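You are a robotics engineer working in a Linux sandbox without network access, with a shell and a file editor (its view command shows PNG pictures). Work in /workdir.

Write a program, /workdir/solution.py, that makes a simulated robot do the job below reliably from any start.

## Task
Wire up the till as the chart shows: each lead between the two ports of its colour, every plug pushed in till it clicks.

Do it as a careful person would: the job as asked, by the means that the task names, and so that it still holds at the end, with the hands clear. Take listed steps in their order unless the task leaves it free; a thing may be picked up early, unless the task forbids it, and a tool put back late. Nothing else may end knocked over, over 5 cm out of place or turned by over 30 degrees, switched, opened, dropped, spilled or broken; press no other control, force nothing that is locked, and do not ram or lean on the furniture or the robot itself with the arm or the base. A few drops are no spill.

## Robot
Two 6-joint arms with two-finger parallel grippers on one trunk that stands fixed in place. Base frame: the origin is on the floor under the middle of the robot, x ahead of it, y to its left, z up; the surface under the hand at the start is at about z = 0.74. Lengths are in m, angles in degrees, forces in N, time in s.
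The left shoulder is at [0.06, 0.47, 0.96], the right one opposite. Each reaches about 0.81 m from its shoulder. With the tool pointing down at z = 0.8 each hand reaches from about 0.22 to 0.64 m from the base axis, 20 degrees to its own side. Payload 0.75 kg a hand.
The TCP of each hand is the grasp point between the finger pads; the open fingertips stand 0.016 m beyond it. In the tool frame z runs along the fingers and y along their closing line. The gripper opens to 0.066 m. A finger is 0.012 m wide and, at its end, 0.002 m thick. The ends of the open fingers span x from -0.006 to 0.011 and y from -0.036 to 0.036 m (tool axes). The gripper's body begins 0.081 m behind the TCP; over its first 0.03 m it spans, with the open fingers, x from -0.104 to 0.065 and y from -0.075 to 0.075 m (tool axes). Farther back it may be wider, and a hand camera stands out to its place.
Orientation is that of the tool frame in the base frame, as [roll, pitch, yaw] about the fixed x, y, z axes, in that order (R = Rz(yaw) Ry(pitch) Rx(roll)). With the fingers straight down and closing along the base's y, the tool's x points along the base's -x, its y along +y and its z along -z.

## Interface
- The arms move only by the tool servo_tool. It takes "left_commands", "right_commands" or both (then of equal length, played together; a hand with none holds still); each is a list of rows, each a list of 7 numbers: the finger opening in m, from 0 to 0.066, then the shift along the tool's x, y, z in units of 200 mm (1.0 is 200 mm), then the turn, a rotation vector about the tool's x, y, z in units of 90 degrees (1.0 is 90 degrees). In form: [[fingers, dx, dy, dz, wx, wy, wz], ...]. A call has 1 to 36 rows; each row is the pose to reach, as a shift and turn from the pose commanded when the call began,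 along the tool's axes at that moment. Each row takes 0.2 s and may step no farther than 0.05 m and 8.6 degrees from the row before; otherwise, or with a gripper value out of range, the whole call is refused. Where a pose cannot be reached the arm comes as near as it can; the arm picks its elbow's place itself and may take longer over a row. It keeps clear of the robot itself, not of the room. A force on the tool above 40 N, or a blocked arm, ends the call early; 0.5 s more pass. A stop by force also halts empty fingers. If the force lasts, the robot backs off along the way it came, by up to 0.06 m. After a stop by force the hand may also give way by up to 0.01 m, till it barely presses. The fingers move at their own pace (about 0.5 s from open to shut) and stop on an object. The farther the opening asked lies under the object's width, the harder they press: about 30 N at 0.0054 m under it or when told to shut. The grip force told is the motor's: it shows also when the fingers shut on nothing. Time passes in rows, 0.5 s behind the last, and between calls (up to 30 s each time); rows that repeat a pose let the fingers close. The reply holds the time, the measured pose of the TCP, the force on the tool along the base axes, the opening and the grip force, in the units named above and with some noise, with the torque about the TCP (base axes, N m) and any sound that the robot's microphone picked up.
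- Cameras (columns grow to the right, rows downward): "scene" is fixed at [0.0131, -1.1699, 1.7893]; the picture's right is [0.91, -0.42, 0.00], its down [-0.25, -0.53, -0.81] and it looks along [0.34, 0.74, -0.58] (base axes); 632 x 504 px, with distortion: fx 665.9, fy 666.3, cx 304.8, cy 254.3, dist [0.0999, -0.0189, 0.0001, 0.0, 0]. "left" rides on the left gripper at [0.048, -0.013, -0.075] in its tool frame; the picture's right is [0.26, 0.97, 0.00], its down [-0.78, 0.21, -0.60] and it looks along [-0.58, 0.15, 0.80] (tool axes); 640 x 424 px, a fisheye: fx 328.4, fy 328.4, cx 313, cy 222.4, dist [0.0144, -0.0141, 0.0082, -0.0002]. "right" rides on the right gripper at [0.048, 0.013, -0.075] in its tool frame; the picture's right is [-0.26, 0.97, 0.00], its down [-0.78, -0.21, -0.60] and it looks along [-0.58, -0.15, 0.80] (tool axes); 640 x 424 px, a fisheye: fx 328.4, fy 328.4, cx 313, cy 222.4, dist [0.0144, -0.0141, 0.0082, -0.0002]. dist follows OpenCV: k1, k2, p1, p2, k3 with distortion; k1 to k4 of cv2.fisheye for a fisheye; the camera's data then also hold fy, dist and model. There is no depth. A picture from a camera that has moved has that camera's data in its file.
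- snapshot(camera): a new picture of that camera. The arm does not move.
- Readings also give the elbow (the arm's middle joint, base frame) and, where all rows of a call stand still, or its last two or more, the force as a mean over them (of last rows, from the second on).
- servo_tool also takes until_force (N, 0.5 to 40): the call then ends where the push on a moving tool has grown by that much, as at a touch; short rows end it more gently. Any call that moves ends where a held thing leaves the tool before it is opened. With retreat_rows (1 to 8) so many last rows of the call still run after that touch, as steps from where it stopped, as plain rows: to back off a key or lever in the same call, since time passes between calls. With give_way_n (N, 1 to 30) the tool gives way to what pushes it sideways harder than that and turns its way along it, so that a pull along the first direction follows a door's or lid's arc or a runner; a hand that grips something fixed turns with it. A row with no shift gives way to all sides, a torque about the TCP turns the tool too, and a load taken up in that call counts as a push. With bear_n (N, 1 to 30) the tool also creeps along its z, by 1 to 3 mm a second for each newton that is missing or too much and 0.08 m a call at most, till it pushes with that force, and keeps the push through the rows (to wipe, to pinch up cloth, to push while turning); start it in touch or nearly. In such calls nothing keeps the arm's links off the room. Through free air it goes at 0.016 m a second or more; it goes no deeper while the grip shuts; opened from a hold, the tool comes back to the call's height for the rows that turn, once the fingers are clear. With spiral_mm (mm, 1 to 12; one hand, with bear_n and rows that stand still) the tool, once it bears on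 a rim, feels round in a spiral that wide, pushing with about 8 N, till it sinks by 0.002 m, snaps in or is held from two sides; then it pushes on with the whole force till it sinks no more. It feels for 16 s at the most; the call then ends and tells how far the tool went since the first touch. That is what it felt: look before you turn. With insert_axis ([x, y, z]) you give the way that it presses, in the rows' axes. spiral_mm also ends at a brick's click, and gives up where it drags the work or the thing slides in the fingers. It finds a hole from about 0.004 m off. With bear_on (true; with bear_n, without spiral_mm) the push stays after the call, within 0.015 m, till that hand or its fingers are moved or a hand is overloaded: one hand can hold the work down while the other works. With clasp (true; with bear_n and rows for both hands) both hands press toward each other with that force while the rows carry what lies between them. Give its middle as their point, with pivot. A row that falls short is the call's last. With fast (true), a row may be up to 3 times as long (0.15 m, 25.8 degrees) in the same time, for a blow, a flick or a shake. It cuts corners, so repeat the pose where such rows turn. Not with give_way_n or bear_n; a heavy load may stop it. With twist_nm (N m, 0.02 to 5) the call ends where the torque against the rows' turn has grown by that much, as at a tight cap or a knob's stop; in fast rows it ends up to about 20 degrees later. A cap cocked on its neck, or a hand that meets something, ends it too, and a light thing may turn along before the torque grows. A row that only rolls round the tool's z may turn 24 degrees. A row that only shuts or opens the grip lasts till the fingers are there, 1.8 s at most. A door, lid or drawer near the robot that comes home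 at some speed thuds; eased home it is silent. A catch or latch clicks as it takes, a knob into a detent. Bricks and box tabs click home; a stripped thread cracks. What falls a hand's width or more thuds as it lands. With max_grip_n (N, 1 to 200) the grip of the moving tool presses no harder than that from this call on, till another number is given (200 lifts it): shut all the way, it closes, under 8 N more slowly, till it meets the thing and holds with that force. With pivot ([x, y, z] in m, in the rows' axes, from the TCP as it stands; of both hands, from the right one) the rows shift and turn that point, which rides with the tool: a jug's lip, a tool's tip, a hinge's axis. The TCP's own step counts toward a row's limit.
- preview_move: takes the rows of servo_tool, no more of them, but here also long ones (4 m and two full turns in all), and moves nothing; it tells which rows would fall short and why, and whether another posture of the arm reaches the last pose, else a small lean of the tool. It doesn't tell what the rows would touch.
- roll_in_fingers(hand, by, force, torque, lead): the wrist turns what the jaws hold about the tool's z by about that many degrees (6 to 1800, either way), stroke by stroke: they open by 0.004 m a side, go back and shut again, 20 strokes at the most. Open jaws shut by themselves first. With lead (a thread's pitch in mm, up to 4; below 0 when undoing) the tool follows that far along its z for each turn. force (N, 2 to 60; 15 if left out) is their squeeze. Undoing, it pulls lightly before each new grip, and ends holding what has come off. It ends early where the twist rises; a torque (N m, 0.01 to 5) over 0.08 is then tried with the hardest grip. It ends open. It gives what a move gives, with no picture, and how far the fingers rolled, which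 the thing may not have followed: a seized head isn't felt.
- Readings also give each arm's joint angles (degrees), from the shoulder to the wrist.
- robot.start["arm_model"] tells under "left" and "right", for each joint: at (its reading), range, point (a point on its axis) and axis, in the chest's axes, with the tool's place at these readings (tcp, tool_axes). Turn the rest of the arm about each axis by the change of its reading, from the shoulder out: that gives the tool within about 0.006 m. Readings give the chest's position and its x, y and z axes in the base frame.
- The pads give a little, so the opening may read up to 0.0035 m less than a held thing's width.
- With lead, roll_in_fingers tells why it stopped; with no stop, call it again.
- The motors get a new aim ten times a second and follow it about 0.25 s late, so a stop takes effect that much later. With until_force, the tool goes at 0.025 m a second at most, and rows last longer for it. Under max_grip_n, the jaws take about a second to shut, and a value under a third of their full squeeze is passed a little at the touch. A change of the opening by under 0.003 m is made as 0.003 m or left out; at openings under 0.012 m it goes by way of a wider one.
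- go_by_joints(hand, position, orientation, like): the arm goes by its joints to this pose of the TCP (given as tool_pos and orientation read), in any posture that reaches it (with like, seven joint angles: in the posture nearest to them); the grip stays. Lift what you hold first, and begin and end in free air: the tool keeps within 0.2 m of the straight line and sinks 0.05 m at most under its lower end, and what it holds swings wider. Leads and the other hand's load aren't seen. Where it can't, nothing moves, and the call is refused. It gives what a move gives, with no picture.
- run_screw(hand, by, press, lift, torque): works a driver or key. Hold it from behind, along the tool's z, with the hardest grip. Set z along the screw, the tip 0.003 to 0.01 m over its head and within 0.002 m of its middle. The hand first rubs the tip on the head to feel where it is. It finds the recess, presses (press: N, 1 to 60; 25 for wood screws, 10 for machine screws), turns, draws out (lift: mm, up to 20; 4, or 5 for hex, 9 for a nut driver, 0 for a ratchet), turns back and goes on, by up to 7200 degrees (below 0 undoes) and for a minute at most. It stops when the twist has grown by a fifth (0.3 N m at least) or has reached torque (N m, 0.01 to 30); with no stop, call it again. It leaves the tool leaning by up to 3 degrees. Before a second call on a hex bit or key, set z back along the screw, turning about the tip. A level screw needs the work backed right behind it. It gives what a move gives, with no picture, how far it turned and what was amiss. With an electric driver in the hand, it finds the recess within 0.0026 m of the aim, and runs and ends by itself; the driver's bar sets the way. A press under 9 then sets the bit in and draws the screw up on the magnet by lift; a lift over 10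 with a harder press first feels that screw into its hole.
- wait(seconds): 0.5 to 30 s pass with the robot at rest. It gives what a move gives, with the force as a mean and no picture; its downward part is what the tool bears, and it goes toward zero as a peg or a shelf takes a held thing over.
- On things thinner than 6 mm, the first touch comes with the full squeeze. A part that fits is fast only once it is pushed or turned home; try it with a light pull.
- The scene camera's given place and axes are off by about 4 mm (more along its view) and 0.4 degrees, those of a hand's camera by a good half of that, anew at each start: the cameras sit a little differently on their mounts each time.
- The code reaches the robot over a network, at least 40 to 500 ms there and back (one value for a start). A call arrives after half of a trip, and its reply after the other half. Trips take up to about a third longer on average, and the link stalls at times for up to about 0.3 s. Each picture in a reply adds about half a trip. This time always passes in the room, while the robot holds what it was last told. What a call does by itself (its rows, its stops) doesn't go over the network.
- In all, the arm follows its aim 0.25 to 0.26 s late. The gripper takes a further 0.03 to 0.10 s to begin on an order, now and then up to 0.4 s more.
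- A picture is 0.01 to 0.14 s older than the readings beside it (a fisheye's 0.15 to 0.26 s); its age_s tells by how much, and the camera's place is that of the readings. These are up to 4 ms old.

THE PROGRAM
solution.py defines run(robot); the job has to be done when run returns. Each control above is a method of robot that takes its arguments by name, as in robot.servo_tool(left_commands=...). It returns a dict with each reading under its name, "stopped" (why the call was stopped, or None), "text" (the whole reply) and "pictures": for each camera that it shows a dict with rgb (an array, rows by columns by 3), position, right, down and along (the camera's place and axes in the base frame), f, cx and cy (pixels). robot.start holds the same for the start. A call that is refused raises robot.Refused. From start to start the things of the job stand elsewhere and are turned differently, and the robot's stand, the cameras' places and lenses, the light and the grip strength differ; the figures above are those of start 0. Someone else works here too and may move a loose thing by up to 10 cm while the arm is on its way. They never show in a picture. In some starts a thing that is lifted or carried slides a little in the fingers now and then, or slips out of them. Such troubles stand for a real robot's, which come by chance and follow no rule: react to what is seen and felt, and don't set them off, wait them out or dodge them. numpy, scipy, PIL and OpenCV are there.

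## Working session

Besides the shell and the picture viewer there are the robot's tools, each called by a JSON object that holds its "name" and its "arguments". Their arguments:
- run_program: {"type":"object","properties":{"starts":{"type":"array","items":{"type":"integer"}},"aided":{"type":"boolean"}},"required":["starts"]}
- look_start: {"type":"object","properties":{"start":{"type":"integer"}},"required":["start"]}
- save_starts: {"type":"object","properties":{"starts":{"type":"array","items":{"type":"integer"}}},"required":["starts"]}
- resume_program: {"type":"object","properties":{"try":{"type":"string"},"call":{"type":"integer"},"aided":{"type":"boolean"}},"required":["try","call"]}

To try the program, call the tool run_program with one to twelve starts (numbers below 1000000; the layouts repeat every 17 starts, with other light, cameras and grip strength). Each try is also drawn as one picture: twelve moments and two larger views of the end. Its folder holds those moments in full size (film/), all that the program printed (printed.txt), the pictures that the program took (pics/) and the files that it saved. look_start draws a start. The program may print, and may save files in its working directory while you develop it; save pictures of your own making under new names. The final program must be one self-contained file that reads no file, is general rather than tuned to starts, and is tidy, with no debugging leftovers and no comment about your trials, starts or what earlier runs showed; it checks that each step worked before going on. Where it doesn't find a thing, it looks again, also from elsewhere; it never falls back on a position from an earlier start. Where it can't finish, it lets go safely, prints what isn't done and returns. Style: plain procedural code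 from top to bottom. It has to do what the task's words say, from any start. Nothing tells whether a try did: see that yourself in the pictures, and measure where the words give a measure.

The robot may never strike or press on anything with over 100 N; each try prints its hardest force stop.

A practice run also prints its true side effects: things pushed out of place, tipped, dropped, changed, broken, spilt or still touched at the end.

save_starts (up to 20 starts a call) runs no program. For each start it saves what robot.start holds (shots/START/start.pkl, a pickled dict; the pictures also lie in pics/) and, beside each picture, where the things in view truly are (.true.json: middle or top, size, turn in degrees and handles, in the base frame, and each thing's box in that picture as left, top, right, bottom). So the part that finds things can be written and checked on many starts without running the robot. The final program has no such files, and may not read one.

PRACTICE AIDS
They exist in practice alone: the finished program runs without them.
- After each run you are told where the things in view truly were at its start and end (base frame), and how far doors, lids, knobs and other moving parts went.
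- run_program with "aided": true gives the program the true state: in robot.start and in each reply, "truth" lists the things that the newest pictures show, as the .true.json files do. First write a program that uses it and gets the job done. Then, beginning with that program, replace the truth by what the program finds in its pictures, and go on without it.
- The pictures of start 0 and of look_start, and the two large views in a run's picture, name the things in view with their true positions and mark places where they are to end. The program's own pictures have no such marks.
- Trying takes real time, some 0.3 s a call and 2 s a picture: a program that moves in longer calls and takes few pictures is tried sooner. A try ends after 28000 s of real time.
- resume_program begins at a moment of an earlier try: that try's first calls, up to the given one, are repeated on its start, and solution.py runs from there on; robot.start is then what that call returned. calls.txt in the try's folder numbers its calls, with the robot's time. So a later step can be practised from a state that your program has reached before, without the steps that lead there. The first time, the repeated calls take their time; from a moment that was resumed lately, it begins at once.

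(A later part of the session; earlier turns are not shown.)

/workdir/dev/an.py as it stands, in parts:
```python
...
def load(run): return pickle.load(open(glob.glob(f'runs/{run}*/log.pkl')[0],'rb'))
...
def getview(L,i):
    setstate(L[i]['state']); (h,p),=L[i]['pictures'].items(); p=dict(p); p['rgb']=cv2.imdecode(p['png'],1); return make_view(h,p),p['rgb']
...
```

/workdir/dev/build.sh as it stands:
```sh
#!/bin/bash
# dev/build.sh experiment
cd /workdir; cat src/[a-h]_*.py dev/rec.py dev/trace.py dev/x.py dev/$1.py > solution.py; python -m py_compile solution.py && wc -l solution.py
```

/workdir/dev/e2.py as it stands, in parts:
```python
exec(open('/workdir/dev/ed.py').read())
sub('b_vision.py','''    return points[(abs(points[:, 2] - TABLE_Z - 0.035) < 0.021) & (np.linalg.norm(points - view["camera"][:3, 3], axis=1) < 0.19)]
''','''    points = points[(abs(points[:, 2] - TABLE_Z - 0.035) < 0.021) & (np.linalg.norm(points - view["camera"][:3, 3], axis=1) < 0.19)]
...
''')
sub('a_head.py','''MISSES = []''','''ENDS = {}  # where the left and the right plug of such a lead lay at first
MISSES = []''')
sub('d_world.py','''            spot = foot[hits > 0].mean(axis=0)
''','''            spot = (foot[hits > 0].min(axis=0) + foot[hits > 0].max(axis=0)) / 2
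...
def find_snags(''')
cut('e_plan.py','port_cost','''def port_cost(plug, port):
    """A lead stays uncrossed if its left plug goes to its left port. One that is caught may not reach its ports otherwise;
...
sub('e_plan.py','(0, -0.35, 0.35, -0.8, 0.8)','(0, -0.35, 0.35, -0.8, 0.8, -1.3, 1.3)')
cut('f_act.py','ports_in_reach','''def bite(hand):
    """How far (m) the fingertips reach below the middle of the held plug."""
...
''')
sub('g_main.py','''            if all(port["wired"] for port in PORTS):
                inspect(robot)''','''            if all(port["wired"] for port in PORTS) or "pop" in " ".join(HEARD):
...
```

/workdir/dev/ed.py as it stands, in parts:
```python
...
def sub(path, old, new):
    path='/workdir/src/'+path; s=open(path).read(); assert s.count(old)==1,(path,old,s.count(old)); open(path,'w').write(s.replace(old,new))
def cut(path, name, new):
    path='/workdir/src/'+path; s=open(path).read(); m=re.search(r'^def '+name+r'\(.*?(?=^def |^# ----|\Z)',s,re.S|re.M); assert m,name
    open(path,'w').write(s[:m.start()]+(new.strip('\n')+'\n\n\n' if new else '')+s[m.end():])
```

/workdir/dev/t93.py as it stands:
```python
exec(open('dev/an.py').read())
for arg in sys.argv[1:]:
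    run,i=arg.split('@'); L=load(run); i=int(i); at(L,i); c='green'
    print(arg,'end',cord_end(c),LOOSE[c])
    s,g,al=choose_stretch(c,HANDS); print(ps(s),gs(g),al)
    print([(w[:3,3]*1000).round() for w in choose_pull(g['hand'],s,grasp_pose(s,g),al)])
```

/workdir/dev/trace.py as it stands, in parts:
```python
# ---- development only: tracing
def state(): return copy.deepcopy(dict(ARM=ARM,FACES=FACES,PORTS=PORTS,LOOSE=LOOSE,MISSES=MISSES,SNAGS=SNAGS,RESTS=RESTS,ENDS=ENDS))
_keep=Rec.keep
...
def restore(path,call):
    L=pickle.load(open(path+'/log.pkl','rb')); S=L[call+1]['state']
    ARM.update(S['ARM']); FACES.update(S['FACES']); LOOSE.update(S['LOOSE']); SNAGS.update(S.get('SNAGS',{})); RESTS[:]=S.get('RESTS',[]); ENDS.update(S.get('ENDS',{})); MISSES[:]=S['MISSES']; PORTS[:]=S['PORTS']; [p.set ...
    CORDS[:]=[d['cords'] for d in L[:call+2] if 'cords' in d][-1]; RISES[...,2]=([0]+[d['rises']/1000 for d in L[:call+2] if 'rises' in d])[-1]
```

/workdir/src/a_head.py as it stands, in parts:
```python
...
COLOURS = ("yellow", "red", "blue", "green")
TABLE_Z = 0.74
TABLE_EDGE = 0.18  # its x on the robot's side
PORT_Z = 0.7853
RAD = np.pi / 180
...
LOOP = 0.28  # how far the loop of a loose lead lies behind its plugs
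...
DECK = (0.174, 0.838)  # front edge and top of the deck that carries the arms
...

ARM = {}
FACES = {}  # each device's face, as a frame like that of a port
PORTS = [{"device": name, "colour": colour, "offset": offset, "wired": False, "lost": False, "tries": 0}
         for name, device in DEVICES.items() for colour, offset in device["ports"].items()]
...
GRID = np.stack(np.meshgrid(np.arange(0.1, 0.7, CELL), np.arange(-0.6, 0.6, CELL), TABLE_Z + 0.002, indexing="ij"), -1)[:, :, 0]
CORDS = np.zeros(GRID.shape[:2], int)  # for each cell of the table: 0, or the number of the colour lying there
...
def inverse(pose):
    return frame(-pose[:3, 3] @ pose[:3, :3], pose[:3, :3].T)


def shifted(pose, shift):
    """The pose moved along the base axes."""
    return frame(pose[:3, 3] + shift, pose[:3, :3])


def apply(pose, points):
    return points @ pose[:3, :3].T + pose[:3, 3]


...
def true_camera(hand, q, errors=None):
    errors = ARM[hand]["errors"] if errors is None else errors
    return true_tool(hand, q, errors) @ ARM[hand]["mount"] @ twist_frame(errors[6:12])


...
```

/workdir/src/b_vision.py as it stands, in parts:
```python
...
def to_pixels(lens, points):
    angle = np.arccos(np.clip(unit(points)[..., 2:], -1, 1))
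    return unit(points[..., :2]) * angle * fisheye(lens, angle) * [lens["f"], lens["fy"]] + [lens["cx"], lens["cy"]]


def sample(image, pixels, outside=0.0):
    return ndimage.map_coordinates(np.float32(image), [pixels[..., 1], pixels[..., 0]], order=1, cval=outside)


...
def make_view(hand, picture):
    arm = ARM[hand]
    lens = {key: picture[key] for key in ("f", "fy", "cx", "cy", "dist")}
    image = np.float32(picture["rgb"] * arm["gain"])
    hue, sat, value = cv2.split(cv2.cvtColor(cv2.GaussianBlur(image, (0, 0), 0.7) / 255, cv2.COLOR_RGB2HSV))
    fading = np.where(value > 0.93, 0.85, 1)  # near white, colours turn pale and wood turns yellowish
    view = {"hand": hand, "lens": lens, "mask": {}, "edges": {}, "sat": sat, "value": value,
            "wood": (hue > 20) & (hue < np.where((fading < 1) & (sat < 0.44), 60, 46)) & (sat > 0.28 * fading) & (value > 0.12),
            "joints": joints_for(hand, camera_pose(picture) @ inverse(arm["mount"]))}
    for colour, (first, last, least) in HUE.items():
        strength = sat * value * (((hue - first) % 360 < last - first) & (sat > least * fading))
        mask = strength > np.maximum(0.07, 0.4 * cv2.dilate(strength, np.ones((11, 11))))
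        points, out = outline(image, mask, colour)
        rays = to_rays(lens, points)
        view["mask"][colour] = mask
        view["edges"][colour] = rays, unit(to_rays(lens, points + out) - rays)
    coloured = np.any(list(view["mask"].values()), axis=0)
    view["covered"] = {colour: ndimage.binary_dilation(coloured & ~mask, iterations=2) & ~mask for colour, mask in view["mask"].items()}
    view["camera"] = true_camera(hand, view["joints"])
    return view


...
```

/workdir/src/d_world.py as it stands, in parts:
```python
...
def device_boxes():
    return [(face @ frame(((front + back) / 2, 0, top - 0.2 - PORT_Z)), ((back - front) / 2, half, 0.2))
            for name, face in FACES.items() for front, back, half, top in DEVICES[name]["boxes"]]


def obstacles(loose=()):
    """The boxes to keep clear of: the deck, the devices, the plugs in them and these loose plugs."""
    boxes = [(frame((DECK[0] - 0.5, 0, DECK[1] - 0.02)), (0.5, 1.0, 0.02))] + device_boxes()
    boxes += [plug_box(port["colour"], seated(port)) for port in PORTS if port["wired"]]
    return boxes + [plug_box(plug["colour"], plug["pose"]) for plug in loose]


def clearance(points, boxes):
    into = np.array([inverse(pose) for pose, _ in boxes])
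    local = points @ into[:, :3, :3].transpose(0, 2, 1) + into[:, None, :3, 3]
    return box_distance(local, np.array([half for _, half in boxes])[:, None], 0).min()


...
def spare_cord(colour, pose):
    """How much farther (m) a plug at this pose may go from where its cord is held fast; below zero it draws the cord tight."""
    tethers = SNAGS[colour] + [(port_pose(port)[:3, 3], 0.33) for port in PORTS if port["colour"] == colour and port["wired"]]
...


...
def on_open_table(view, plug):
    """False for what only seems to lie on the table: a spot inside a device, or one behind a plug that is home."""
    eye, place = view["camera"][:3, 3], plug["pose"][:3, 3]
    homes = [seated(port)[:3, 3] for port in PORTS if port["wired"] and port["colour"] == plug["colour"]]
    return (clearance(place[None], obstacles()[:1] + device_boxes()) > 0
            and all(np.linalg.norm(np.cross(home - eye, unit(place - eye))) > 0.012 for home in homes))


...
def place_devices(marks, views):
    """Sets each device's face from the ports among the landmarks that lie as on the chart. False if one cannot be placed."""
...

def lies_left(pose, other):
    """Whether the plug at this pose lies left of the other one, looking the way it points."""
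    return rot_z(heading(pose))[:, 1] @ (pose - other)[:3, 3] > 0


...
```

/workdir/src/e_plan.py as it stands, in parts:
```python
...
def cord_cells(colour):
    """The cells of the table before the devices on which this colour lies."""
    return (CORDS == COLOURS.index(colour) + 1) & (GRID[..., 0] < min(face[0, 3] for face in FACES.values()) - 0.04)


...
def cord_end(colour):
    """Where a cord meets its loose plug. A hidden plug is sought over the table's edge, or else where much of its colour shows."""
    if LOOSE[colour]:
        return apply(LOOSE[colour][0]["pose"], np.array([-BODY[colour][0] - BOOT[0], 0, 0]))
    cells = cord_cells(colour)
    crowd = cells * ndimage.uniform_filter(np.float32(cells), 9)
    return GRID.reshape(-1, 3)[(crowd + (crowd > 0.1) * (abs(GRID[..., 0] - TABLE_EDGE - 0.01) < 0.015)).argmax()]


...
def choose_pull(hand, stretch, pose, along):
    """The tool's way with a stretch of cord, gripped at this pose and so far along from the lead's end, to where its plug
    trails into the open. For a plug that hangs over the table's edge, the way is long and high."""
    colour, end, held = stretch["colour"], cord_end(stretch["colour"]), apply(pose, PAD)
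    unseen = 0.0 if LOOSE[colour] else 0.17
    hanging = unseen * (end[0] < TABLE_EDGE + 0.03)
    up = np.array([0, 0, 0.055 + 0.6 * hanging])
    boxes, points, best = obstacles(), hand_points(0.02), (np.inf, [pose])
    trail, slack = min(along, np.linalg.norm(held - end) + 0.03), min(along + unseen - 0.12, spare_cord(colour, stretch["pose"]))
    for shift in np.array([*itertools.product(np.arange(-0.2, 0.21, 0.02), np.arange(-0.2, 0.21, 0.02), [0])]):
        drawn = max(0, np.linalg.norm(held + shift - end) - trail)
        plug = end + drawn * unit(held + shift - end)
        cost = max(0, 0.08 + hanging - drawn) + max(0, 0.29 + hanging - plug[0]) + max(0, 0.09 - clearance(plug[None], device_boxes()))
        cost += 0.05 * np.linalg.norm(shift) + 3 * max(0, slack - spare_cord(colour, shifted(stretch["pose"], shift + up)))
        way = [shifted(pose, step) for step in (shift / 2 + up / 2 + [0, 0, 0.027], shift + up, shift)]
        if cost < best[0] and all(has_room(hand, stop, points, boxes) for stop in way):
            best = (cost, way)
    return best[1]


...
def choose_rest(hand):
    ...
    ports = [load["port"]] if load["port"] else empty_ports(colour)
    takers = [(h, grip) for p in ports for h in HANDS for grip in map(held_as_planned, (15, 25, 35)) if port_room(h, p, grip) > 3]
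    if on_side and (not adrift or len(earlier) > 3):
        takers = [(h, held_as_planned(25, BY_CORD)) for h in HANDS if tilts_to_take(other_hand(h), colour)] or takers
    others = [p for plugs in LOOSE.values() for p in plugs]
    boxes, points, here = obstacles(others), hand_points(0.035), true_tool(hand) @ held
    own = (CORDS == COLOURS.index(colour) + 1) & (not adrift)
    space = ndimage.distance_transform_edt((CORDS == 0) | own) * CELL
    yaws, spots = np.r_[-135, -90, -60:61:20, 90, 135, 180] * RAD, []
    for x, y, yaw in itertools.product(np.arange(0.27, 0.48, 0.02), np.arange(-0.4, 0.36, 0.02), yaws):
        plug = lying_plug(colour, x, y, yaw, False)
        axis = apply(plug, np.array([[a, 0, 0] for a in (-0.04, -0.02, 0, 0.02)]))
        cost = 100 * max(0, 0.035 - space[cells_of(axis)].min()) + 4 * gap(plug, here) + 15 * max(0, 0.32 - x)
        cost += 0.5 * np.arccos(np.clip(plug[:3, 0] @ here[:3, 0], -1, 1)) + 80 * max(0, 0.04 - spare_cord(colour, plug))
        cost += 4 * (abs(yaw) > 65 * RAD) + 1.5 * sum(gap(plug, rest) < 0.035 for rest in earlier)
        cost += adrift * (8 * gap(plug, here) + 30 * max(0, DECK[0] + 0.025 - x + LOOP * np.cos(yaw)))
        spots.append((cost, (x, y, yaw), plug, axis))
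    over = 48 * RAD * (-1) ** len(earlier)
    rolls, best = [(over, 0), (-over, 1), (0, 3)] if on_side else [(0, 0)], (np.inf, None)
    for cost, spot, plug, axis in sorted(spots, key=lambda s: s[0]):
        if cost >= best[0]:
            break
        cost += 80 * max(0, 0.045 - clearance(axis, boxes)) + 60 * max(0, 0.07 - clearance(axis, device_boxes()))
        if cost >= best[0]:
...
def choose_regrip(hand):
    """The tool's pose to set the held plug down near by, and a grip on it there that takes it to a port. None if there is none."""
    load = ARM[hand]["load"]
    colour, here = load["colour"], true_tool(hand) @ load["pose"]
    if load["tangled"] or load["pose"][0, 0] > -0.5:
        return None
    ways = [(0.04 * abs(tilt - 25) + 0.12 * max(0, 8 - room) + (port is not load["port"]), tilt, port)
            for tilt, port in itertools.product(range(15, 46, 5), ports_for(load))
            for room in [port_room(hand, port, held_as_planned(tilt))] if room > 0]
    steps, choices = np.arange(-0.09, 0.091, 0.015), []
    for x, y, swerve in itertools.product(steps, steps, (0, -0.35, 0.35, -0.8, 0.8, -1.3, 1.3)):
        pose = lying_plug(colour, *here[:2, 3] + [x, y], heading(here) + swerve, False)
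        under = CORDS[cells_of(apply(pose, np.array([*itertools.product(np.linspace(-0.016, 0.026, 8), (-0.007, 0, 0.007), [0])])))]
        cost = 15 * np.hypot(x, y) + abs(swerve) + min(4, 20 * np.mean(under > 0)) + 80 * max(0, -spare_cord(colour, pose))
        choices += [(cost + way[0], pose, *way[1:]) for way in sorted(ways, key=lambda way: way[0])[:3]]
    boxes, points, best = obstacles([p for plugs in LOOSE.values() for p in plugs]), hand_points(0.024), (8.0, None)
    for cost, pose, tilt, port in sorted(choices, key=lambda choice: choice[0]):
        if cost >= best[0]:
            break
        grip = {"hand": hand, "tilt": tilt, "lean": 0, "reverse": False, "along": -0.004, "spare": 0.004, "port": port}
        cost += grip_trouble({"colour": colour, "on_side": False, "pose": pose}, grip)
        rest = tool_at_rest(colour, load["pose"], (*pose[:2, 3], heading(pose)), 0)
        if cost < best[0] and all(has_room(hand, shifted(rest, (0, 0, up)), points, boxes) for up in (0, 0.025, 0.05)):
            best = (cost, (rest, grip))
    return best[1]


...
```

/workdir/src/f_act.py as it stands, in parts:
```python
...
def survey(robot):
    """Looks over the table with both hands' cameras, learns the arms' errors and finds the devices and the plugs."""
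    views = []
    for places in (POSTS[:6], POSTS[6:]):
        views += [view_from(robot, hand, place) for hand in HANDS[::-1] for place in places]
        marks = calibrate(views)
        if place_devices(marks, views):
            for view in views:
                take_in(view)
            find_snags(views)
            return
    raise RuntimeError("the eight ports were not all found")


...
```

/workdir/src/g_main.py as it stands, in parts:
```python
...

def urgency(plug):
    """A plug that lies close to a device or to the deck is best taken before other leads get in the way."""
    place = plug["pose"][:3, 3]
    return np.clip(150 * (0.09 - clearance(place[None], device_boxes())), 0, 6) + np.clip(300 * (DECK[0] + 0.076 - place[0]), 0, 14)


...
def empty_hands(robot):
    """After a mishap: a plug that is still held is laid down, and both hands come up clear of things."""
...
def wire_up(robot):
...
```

```bash
cd /workdir; cat > /tmp/e3.py <<'E'
exec(open('/workdir/dev/ed.py').read())
sub('a_head.py','TABLE_EDGE = 0.18  # its x on the robot\'s side\n','')
sub('a_head.py','ARM = {}\n','ARM = {}\nTABLE = {}  # the x of its edge on the robot\'s side\n')
sub('b_vision.py','"edges": {}, "sat": sat, "value": value,','"edges": {}, "hue": hue, "sat": sat, "value": value,')
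sub('d_world.py','''def lies_left(''','''def find_edge(views):
    """Notes where the table ends on the robot's side: the floor beyond it has another hue."""
    strip, wood, lit = GRID[:85, 150:450], 0, 1
    for view in views:
        pixels = to_pixels(view["lens"], apply(inverse(view["camera"]), strip))
        plain = sample((view["value"] > 0.2) & (view["value"] < 0.93) & (view["sat"] < 0.6), pixels)
        wood, lit = wood + (plain * sample(abs(view["hue"] - 33) < 4, pixels)).sum(axis=1), lit + plain.sum(axis=1)
    TABLE["edge"] = max([DECK[0], *strip[wood / lit < 0.4, 0, 0]])


def lies_left(''')
sub('d_world.py','''    """False for what only seems to lie on the table: a spot inside a device, or one behind a plug that is home."""''',
'''    """False for what only seems to lie on the table: a spot beyond its edge, inside a device, or behind a plug that is home."""''')
sub('d_world.py','''    return (clearance(place[None], obstacles()[:1] + device_boxes()) > 0
''','''    return (place[0] > TABLE["edge"] - 0.02 and clearance(place[None], device_boxes()) > 0
''')
sub('f_act.py','''        if place_devices(marks, views):
''','''        if place_devices(marks, views):
            find_edge(views)
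''')
sub('e_plan.py','''    return (CORDS == COLOURS.index(colour) + 1) & (GRID[..., 0] < min(face[0, 3] for face in FACES.values()) - 0.04)''',
'''    far = min(face[0, 3] for face in FACES.values()) - 0.04
    return (CORDS == COLOURS.index(colour) + 1) & (GRID[..., 0] > TABLE["edge"]) & (GRID[..., 0] < far)''')
sub('e_plan.py','(abs(GRID[..., 0] - TABLE_EDGE - 0.01) < 0.015)','(GRID[..., 0] < TABLE["edge"] + 0.012)')
sub('e_plan.py','(end[0] < TABLE_EDGE + 0.03)','(end[0] < TABLE["edge"] + 0.012)')
sub('e_plan.py','''        cost = max(0, 0.08 + hanging - drawn) + max(0, 0.29 + hanging - plug[0]) + max(0, 0.09 - clearance(plug[None], device_boxes()))
        cost += 0.05 * np.linalg.norm(shift) + 3 * max(0, slack - spare_cord(colour, shifted(stretch["pose"], shift + up)))
''','''        cost = max(0, 0.08 + hanging - drawn) + max(0, TABLE["edge"] + 0.1 + hanging - plug[0]) + 0.05 * np.linalg.norm(shift)
        cost += max(0, 0.09 - hanging - clearance(plug[None], device_boxes()))
        cost += 3 * max(0, slack - spare_cord(colour, shifted(stretch["pose"], shift + up)))
''')
sub('e_plan.py','np.arange(0.27, 0.48, 0.02), np.arange(-0.4','np.arange(max(0.27, edge + 0.06), 0.48, 0.02), np.arange(-0.4')
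sub('e_plan.py','''    yaws, spots = np.r_[-135, -90, -60:61:20, 90, 135, 180] * RAD, []''','''    edge, yaws, spots = TABLE["edge"], np.r_[-135, -90, -60:61:20, 90, 135, 180] * RAD, []''')
sub('e_plan.py','15 * max(0, 0.32 - x)','15 * max(0, edge + 0.13 - x)')
sub('e_plan.py','max(0, DECK[0] + 0.025 - x + LOOP * np.cos(yaw))','max(0, edge - x + LOOP * np.cos(yaw))')
sub('e_plan.py','''80 * max(0, -spare_cord(colour, pose))
''','''80 * max(0, -spare_cord(colour, pose))
        cost += 100 * max(0, TABLE["edge"] + 0.05 - pose[0, 3])
''')
cut('g_main.py','urgency','''def urgency(plug):
    """A plug that lies close to a device, to the deck or to the table's edge is best taken before other leads get in the way."""
    place, near = plug["pose"][:3, 3], max(DECK[0] + 0.076, TABLE["edge"] + 0.035)
    return np.clip(150 * (0.09 - clearance(place[None], device_boxes())), 0, 6) + np.clip(300 * (near - place[0]), 0, 14)
''')
E
python /tmp/e3.py
sed -i 's/RESTS=RESTS,ENDS=ENDS))/RESTS=RESTS,ENDS=ENDS,TABLE=TABLE))/; s/ENDS.update(S.get(.ENDS.,{}));/ENDS.update(S.get("ENDS",{})); TABLE.update(S.get("TABLE",{"edge":0.242}));/' dev/trace.py dev/an.py
echo "trace('find_edge',None,lambda x,v:TABLE)" >> dev/q.py
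cat > dev/t95.py <<'E'
exec(open('dev/an.py').read())
for st,L in sorted(pickle.load(open('out/surveys.pkl','rb')).items(),key=lambda k:int(k[0])%17):
    S=L[28]['state']; V=[]
    for i in range(27):
        if L[i]['call']!='snapshot': continue
        v,rgb=getview(L,i); h=v['hand']; v['camera']=true_camera(h,v['joints'],S['ARM'][h]['errors']); V.append(v)
    find_edge(V); print(st,int(st)%17,round(TABLE['edge'],3),end=' | ')
E
python dev/t95.py; python dev/t93.py 080_start33@613 080_start33@616 080_start33@673 080_start33@676 080_start33@724 080_start33@772
```

```text
34 0 0.194 | 0 0 0.19 | 35 1 0.194 | 1 1 0.194 | 19 2 0.174 | 2 2 0.174 | 37 3 0.186 | 3 3 0.19 | 38 4 0.192 | 4 4 0.194 | 39 5 0.24 | 5 5 0.242 | 6 6 0.242 | 7 7 0.186 | 8 8 0.186 | 9 9 0.186 | 44 10 0.188 | 27 10 0.186 | 10 10 0.19 | 11 11 0.24 | 12 12 0.24 | 30 13 0.242 | 13 13 0.242 | 14 14 0.18 | 32 15 0.242 | 15 15 0.244 | 33 16 0.24 | 16 16 0.242 | 080_start33@613 end [ 0.25  -0.242  0.742] []
green [ 258.9 -247.1  745.5] [  0.    0.  166.8] right t15 l0 a-22 s14 -> None 5.3 0.035027046975476095
[array([ 351., -352.,  862.]), array([ 421., -452.,  914.]), array([ 421., -452.,  757.])]
080_start33@616 end [ 0.25  -0.24   0.742] []
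green [ 266.7 -240.8  745.5] [  0.    0.  169.4] right t15 l0 a-22 s14 -> None 5.3 0.040264964864747704
[array([ 349., -335.,  862.]), array([ 409., -425.,  914.]), array([ 409., -425.,  757.])]
080_start33@673 end [ 0.25  -0.284  0.742] []
green [ 260.  -281.9  745.5] [  0.    0.  177.9] right t15 l0 a-22 s14 -> None 5.3 0.033116107449759
[array([ 342., -193.,  862.]), array([ 402., -103.,  914.]), array([ 402., -103.,  757.])]
080_start33@676 end [ 0.248 -0.28   0.742] []
green [ 347.6 -263.   745.5] [  0.    0.  145.5] right t15 l0 a-22 s14 -> None 5.3 0.14586557599417913
[array([ 396., -256.,  862.]), array([ 426., -236.,  914.]), array([ 426., -236.,  757.])]
080_start33@724 end [ 0.25  -0.28   0.742] []
green [ 290.2 -298.   745.5] [   0.     0.  -173.2] right t15 l0 a-22 s8 -> None 5.8 0.08171974515896482
[array([ 362., -225.,  862.]), array([ 412., -155.,  914.]), array([ 412., -155.,  757.])]
080_start33@772 end [ 0.25  -0.282  0.742] []
green [ 354.2 -252.7  745.5] [  0.   0. 135.] right t15 l0 a-22 s14 -> None 5.3 0.13959044138806997
[array([ 400., -258.,  862.]), array([ 430., -248.,  914.]), array([ 430., -248.,  757.])]
```

```bash
cd /workdir; cat > dev/res.sh <<'E'
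#!/bin/bash
# dev/res.sh RUN CALL [CAP]: build for a resume
cd /workdir; cat dev/q.py > dev/_r.py; cat >> dev/_r.py <<X
CAP=${3:-300}
def job(robot):
    restore('/workdir/runs/$1',$2)
    wire_up(robot); empty_hands(robot)
X
dev/build.sh _r
E
chmod +x dev/res.sh; dev/res.sh 080_start33 613 260; sed -n '612,616p' runs/080_start33/calls.txt | cut -c1-150
```

```text
2072 solution.py
612 1372.9 s servo_tool
613 1372.9 s snapshot
614 1377.3 s servo_tool
615 1383.5 s servo_tool
616 1383.5 s snapshot
```

```bash
cd /workdir && ls && wc -l src/*.py solution.py && ls runs | tail -5 && cat dev/build.sh dev/res.sh dev/q.py
```

```text
__pycache__
dev
out
pics
runs
shots
solution.py
src
src_bak_033
src_bak_044
src_bak_045
src_bak_064
src_bak_070
src_bak_073
src_bak_079
src_bak_080
start0
   241 src/a_head.py
   373 src/b_vision.py
   125 src/c_motion.py
   272 src/d_world.py
   323 src/e_plan.py
   516 src/f_act.py
    80 src/g_main.py
  2072 solution.py
  4002 total
079_start34
079_start37
079_start39
080_start33
080_start34
#!/bin/bash
# dev/build.sh experiment
cd /workdir; cat src/[a-h]_*.py dev/rec.py dev/trace.py dev/x.py dev/$1.py > solution.py; python -m py_compile solution.py && wc -l solution.py
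#!/bin/bash
# dev/res.sh RUN CALL [CAP]: build for a resume
cd /workdir; cat dev/q.py > dev/_r.py; cat >> dev/_r.py <<X
CAP=${3:-300}
def job(robot):
    restore('/workdir/runs/$1',$2)
    wire_up(robot); empty_hands(robot)
X
dev/build.sh _r
_send=send
def send(*a,**k):
    if len(LOG)>CAP: raise SystemError('budget')
    return _send(*a,**k)
CAP=900
trace('fetch',lambda r,c:c,lambda x,r,c:[ps(p) for p in LOOSE[c]])
trace('inspect',None,lambda x,r:[p['wired'] for p in PORTS])
def main(robot): job(robot)
_cc=caught_cord
def caught_cord(*a):
    x=_cc(*a)
    if x: print('    caught_cord')
    return x
trace('find_snags',None,lambda x,*a:{c:s for c,s in SNAGS.items() if s})
trace('choose_stretch',None,lambda x,c,h:f'{ps(x[0])} {gs(x[1])} along {x[2]:.3f}')
trace('choose_rest',None,lambda x,h:pp(RESTS[-1][1]))
trace('choose_meeting',None,lambda x,h:pp(x[0]))
trace('sight_in_air',None,lambda x,v,c,g:f"{v['hand']} {pp(x)} {(frame_twist(inverse(g)@x)*[1e3,1e3,1e3,1/RAD,1/RAD,1/RAD]).round(1)} {truth(c+' plug') or ''}")
trace('choose_pull',None,lambda x,h,s,p,a:f'{[(w[:3,3]*1000).round() for w in x]} from {pp(p)}')
import contextlib
def main(robot):
    with open('trace.txt','w') as f, contextlib.redirect_stdout(f):
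        try: job(robot)
        except Exception: traceback.print_exc(file=f)
    t=open('trace.txt').read()
    print([int(p['wired']) for p in PORTS],'retries',t.count('Trying again'),'presses',t.count('PRESS'),'Traceback' in t)
trace('regrip',lambda r,rest,g:hs(g['hand'])+' at '+pp(rest@ARM[g['hand']]['load']['pose'])+' '+gs(dict(g,cost=0)),lambda x,r,rest,g:hs(g['hand']))
_so=slide_out
def slide_out(robot,hand,plug):
    a=true_tool(hand); x=_so(robot,hand,plug)
    if gap(a,x)>0.001: print(f'[{len(LOG)-1}]    SLID OUT {gap(a,x):.3f}')
    return x
trace('choose_hold',None,lambda x,h:x is not None and pp(x))
trace('find_edge',None,lambda x,v:TABLE)
```

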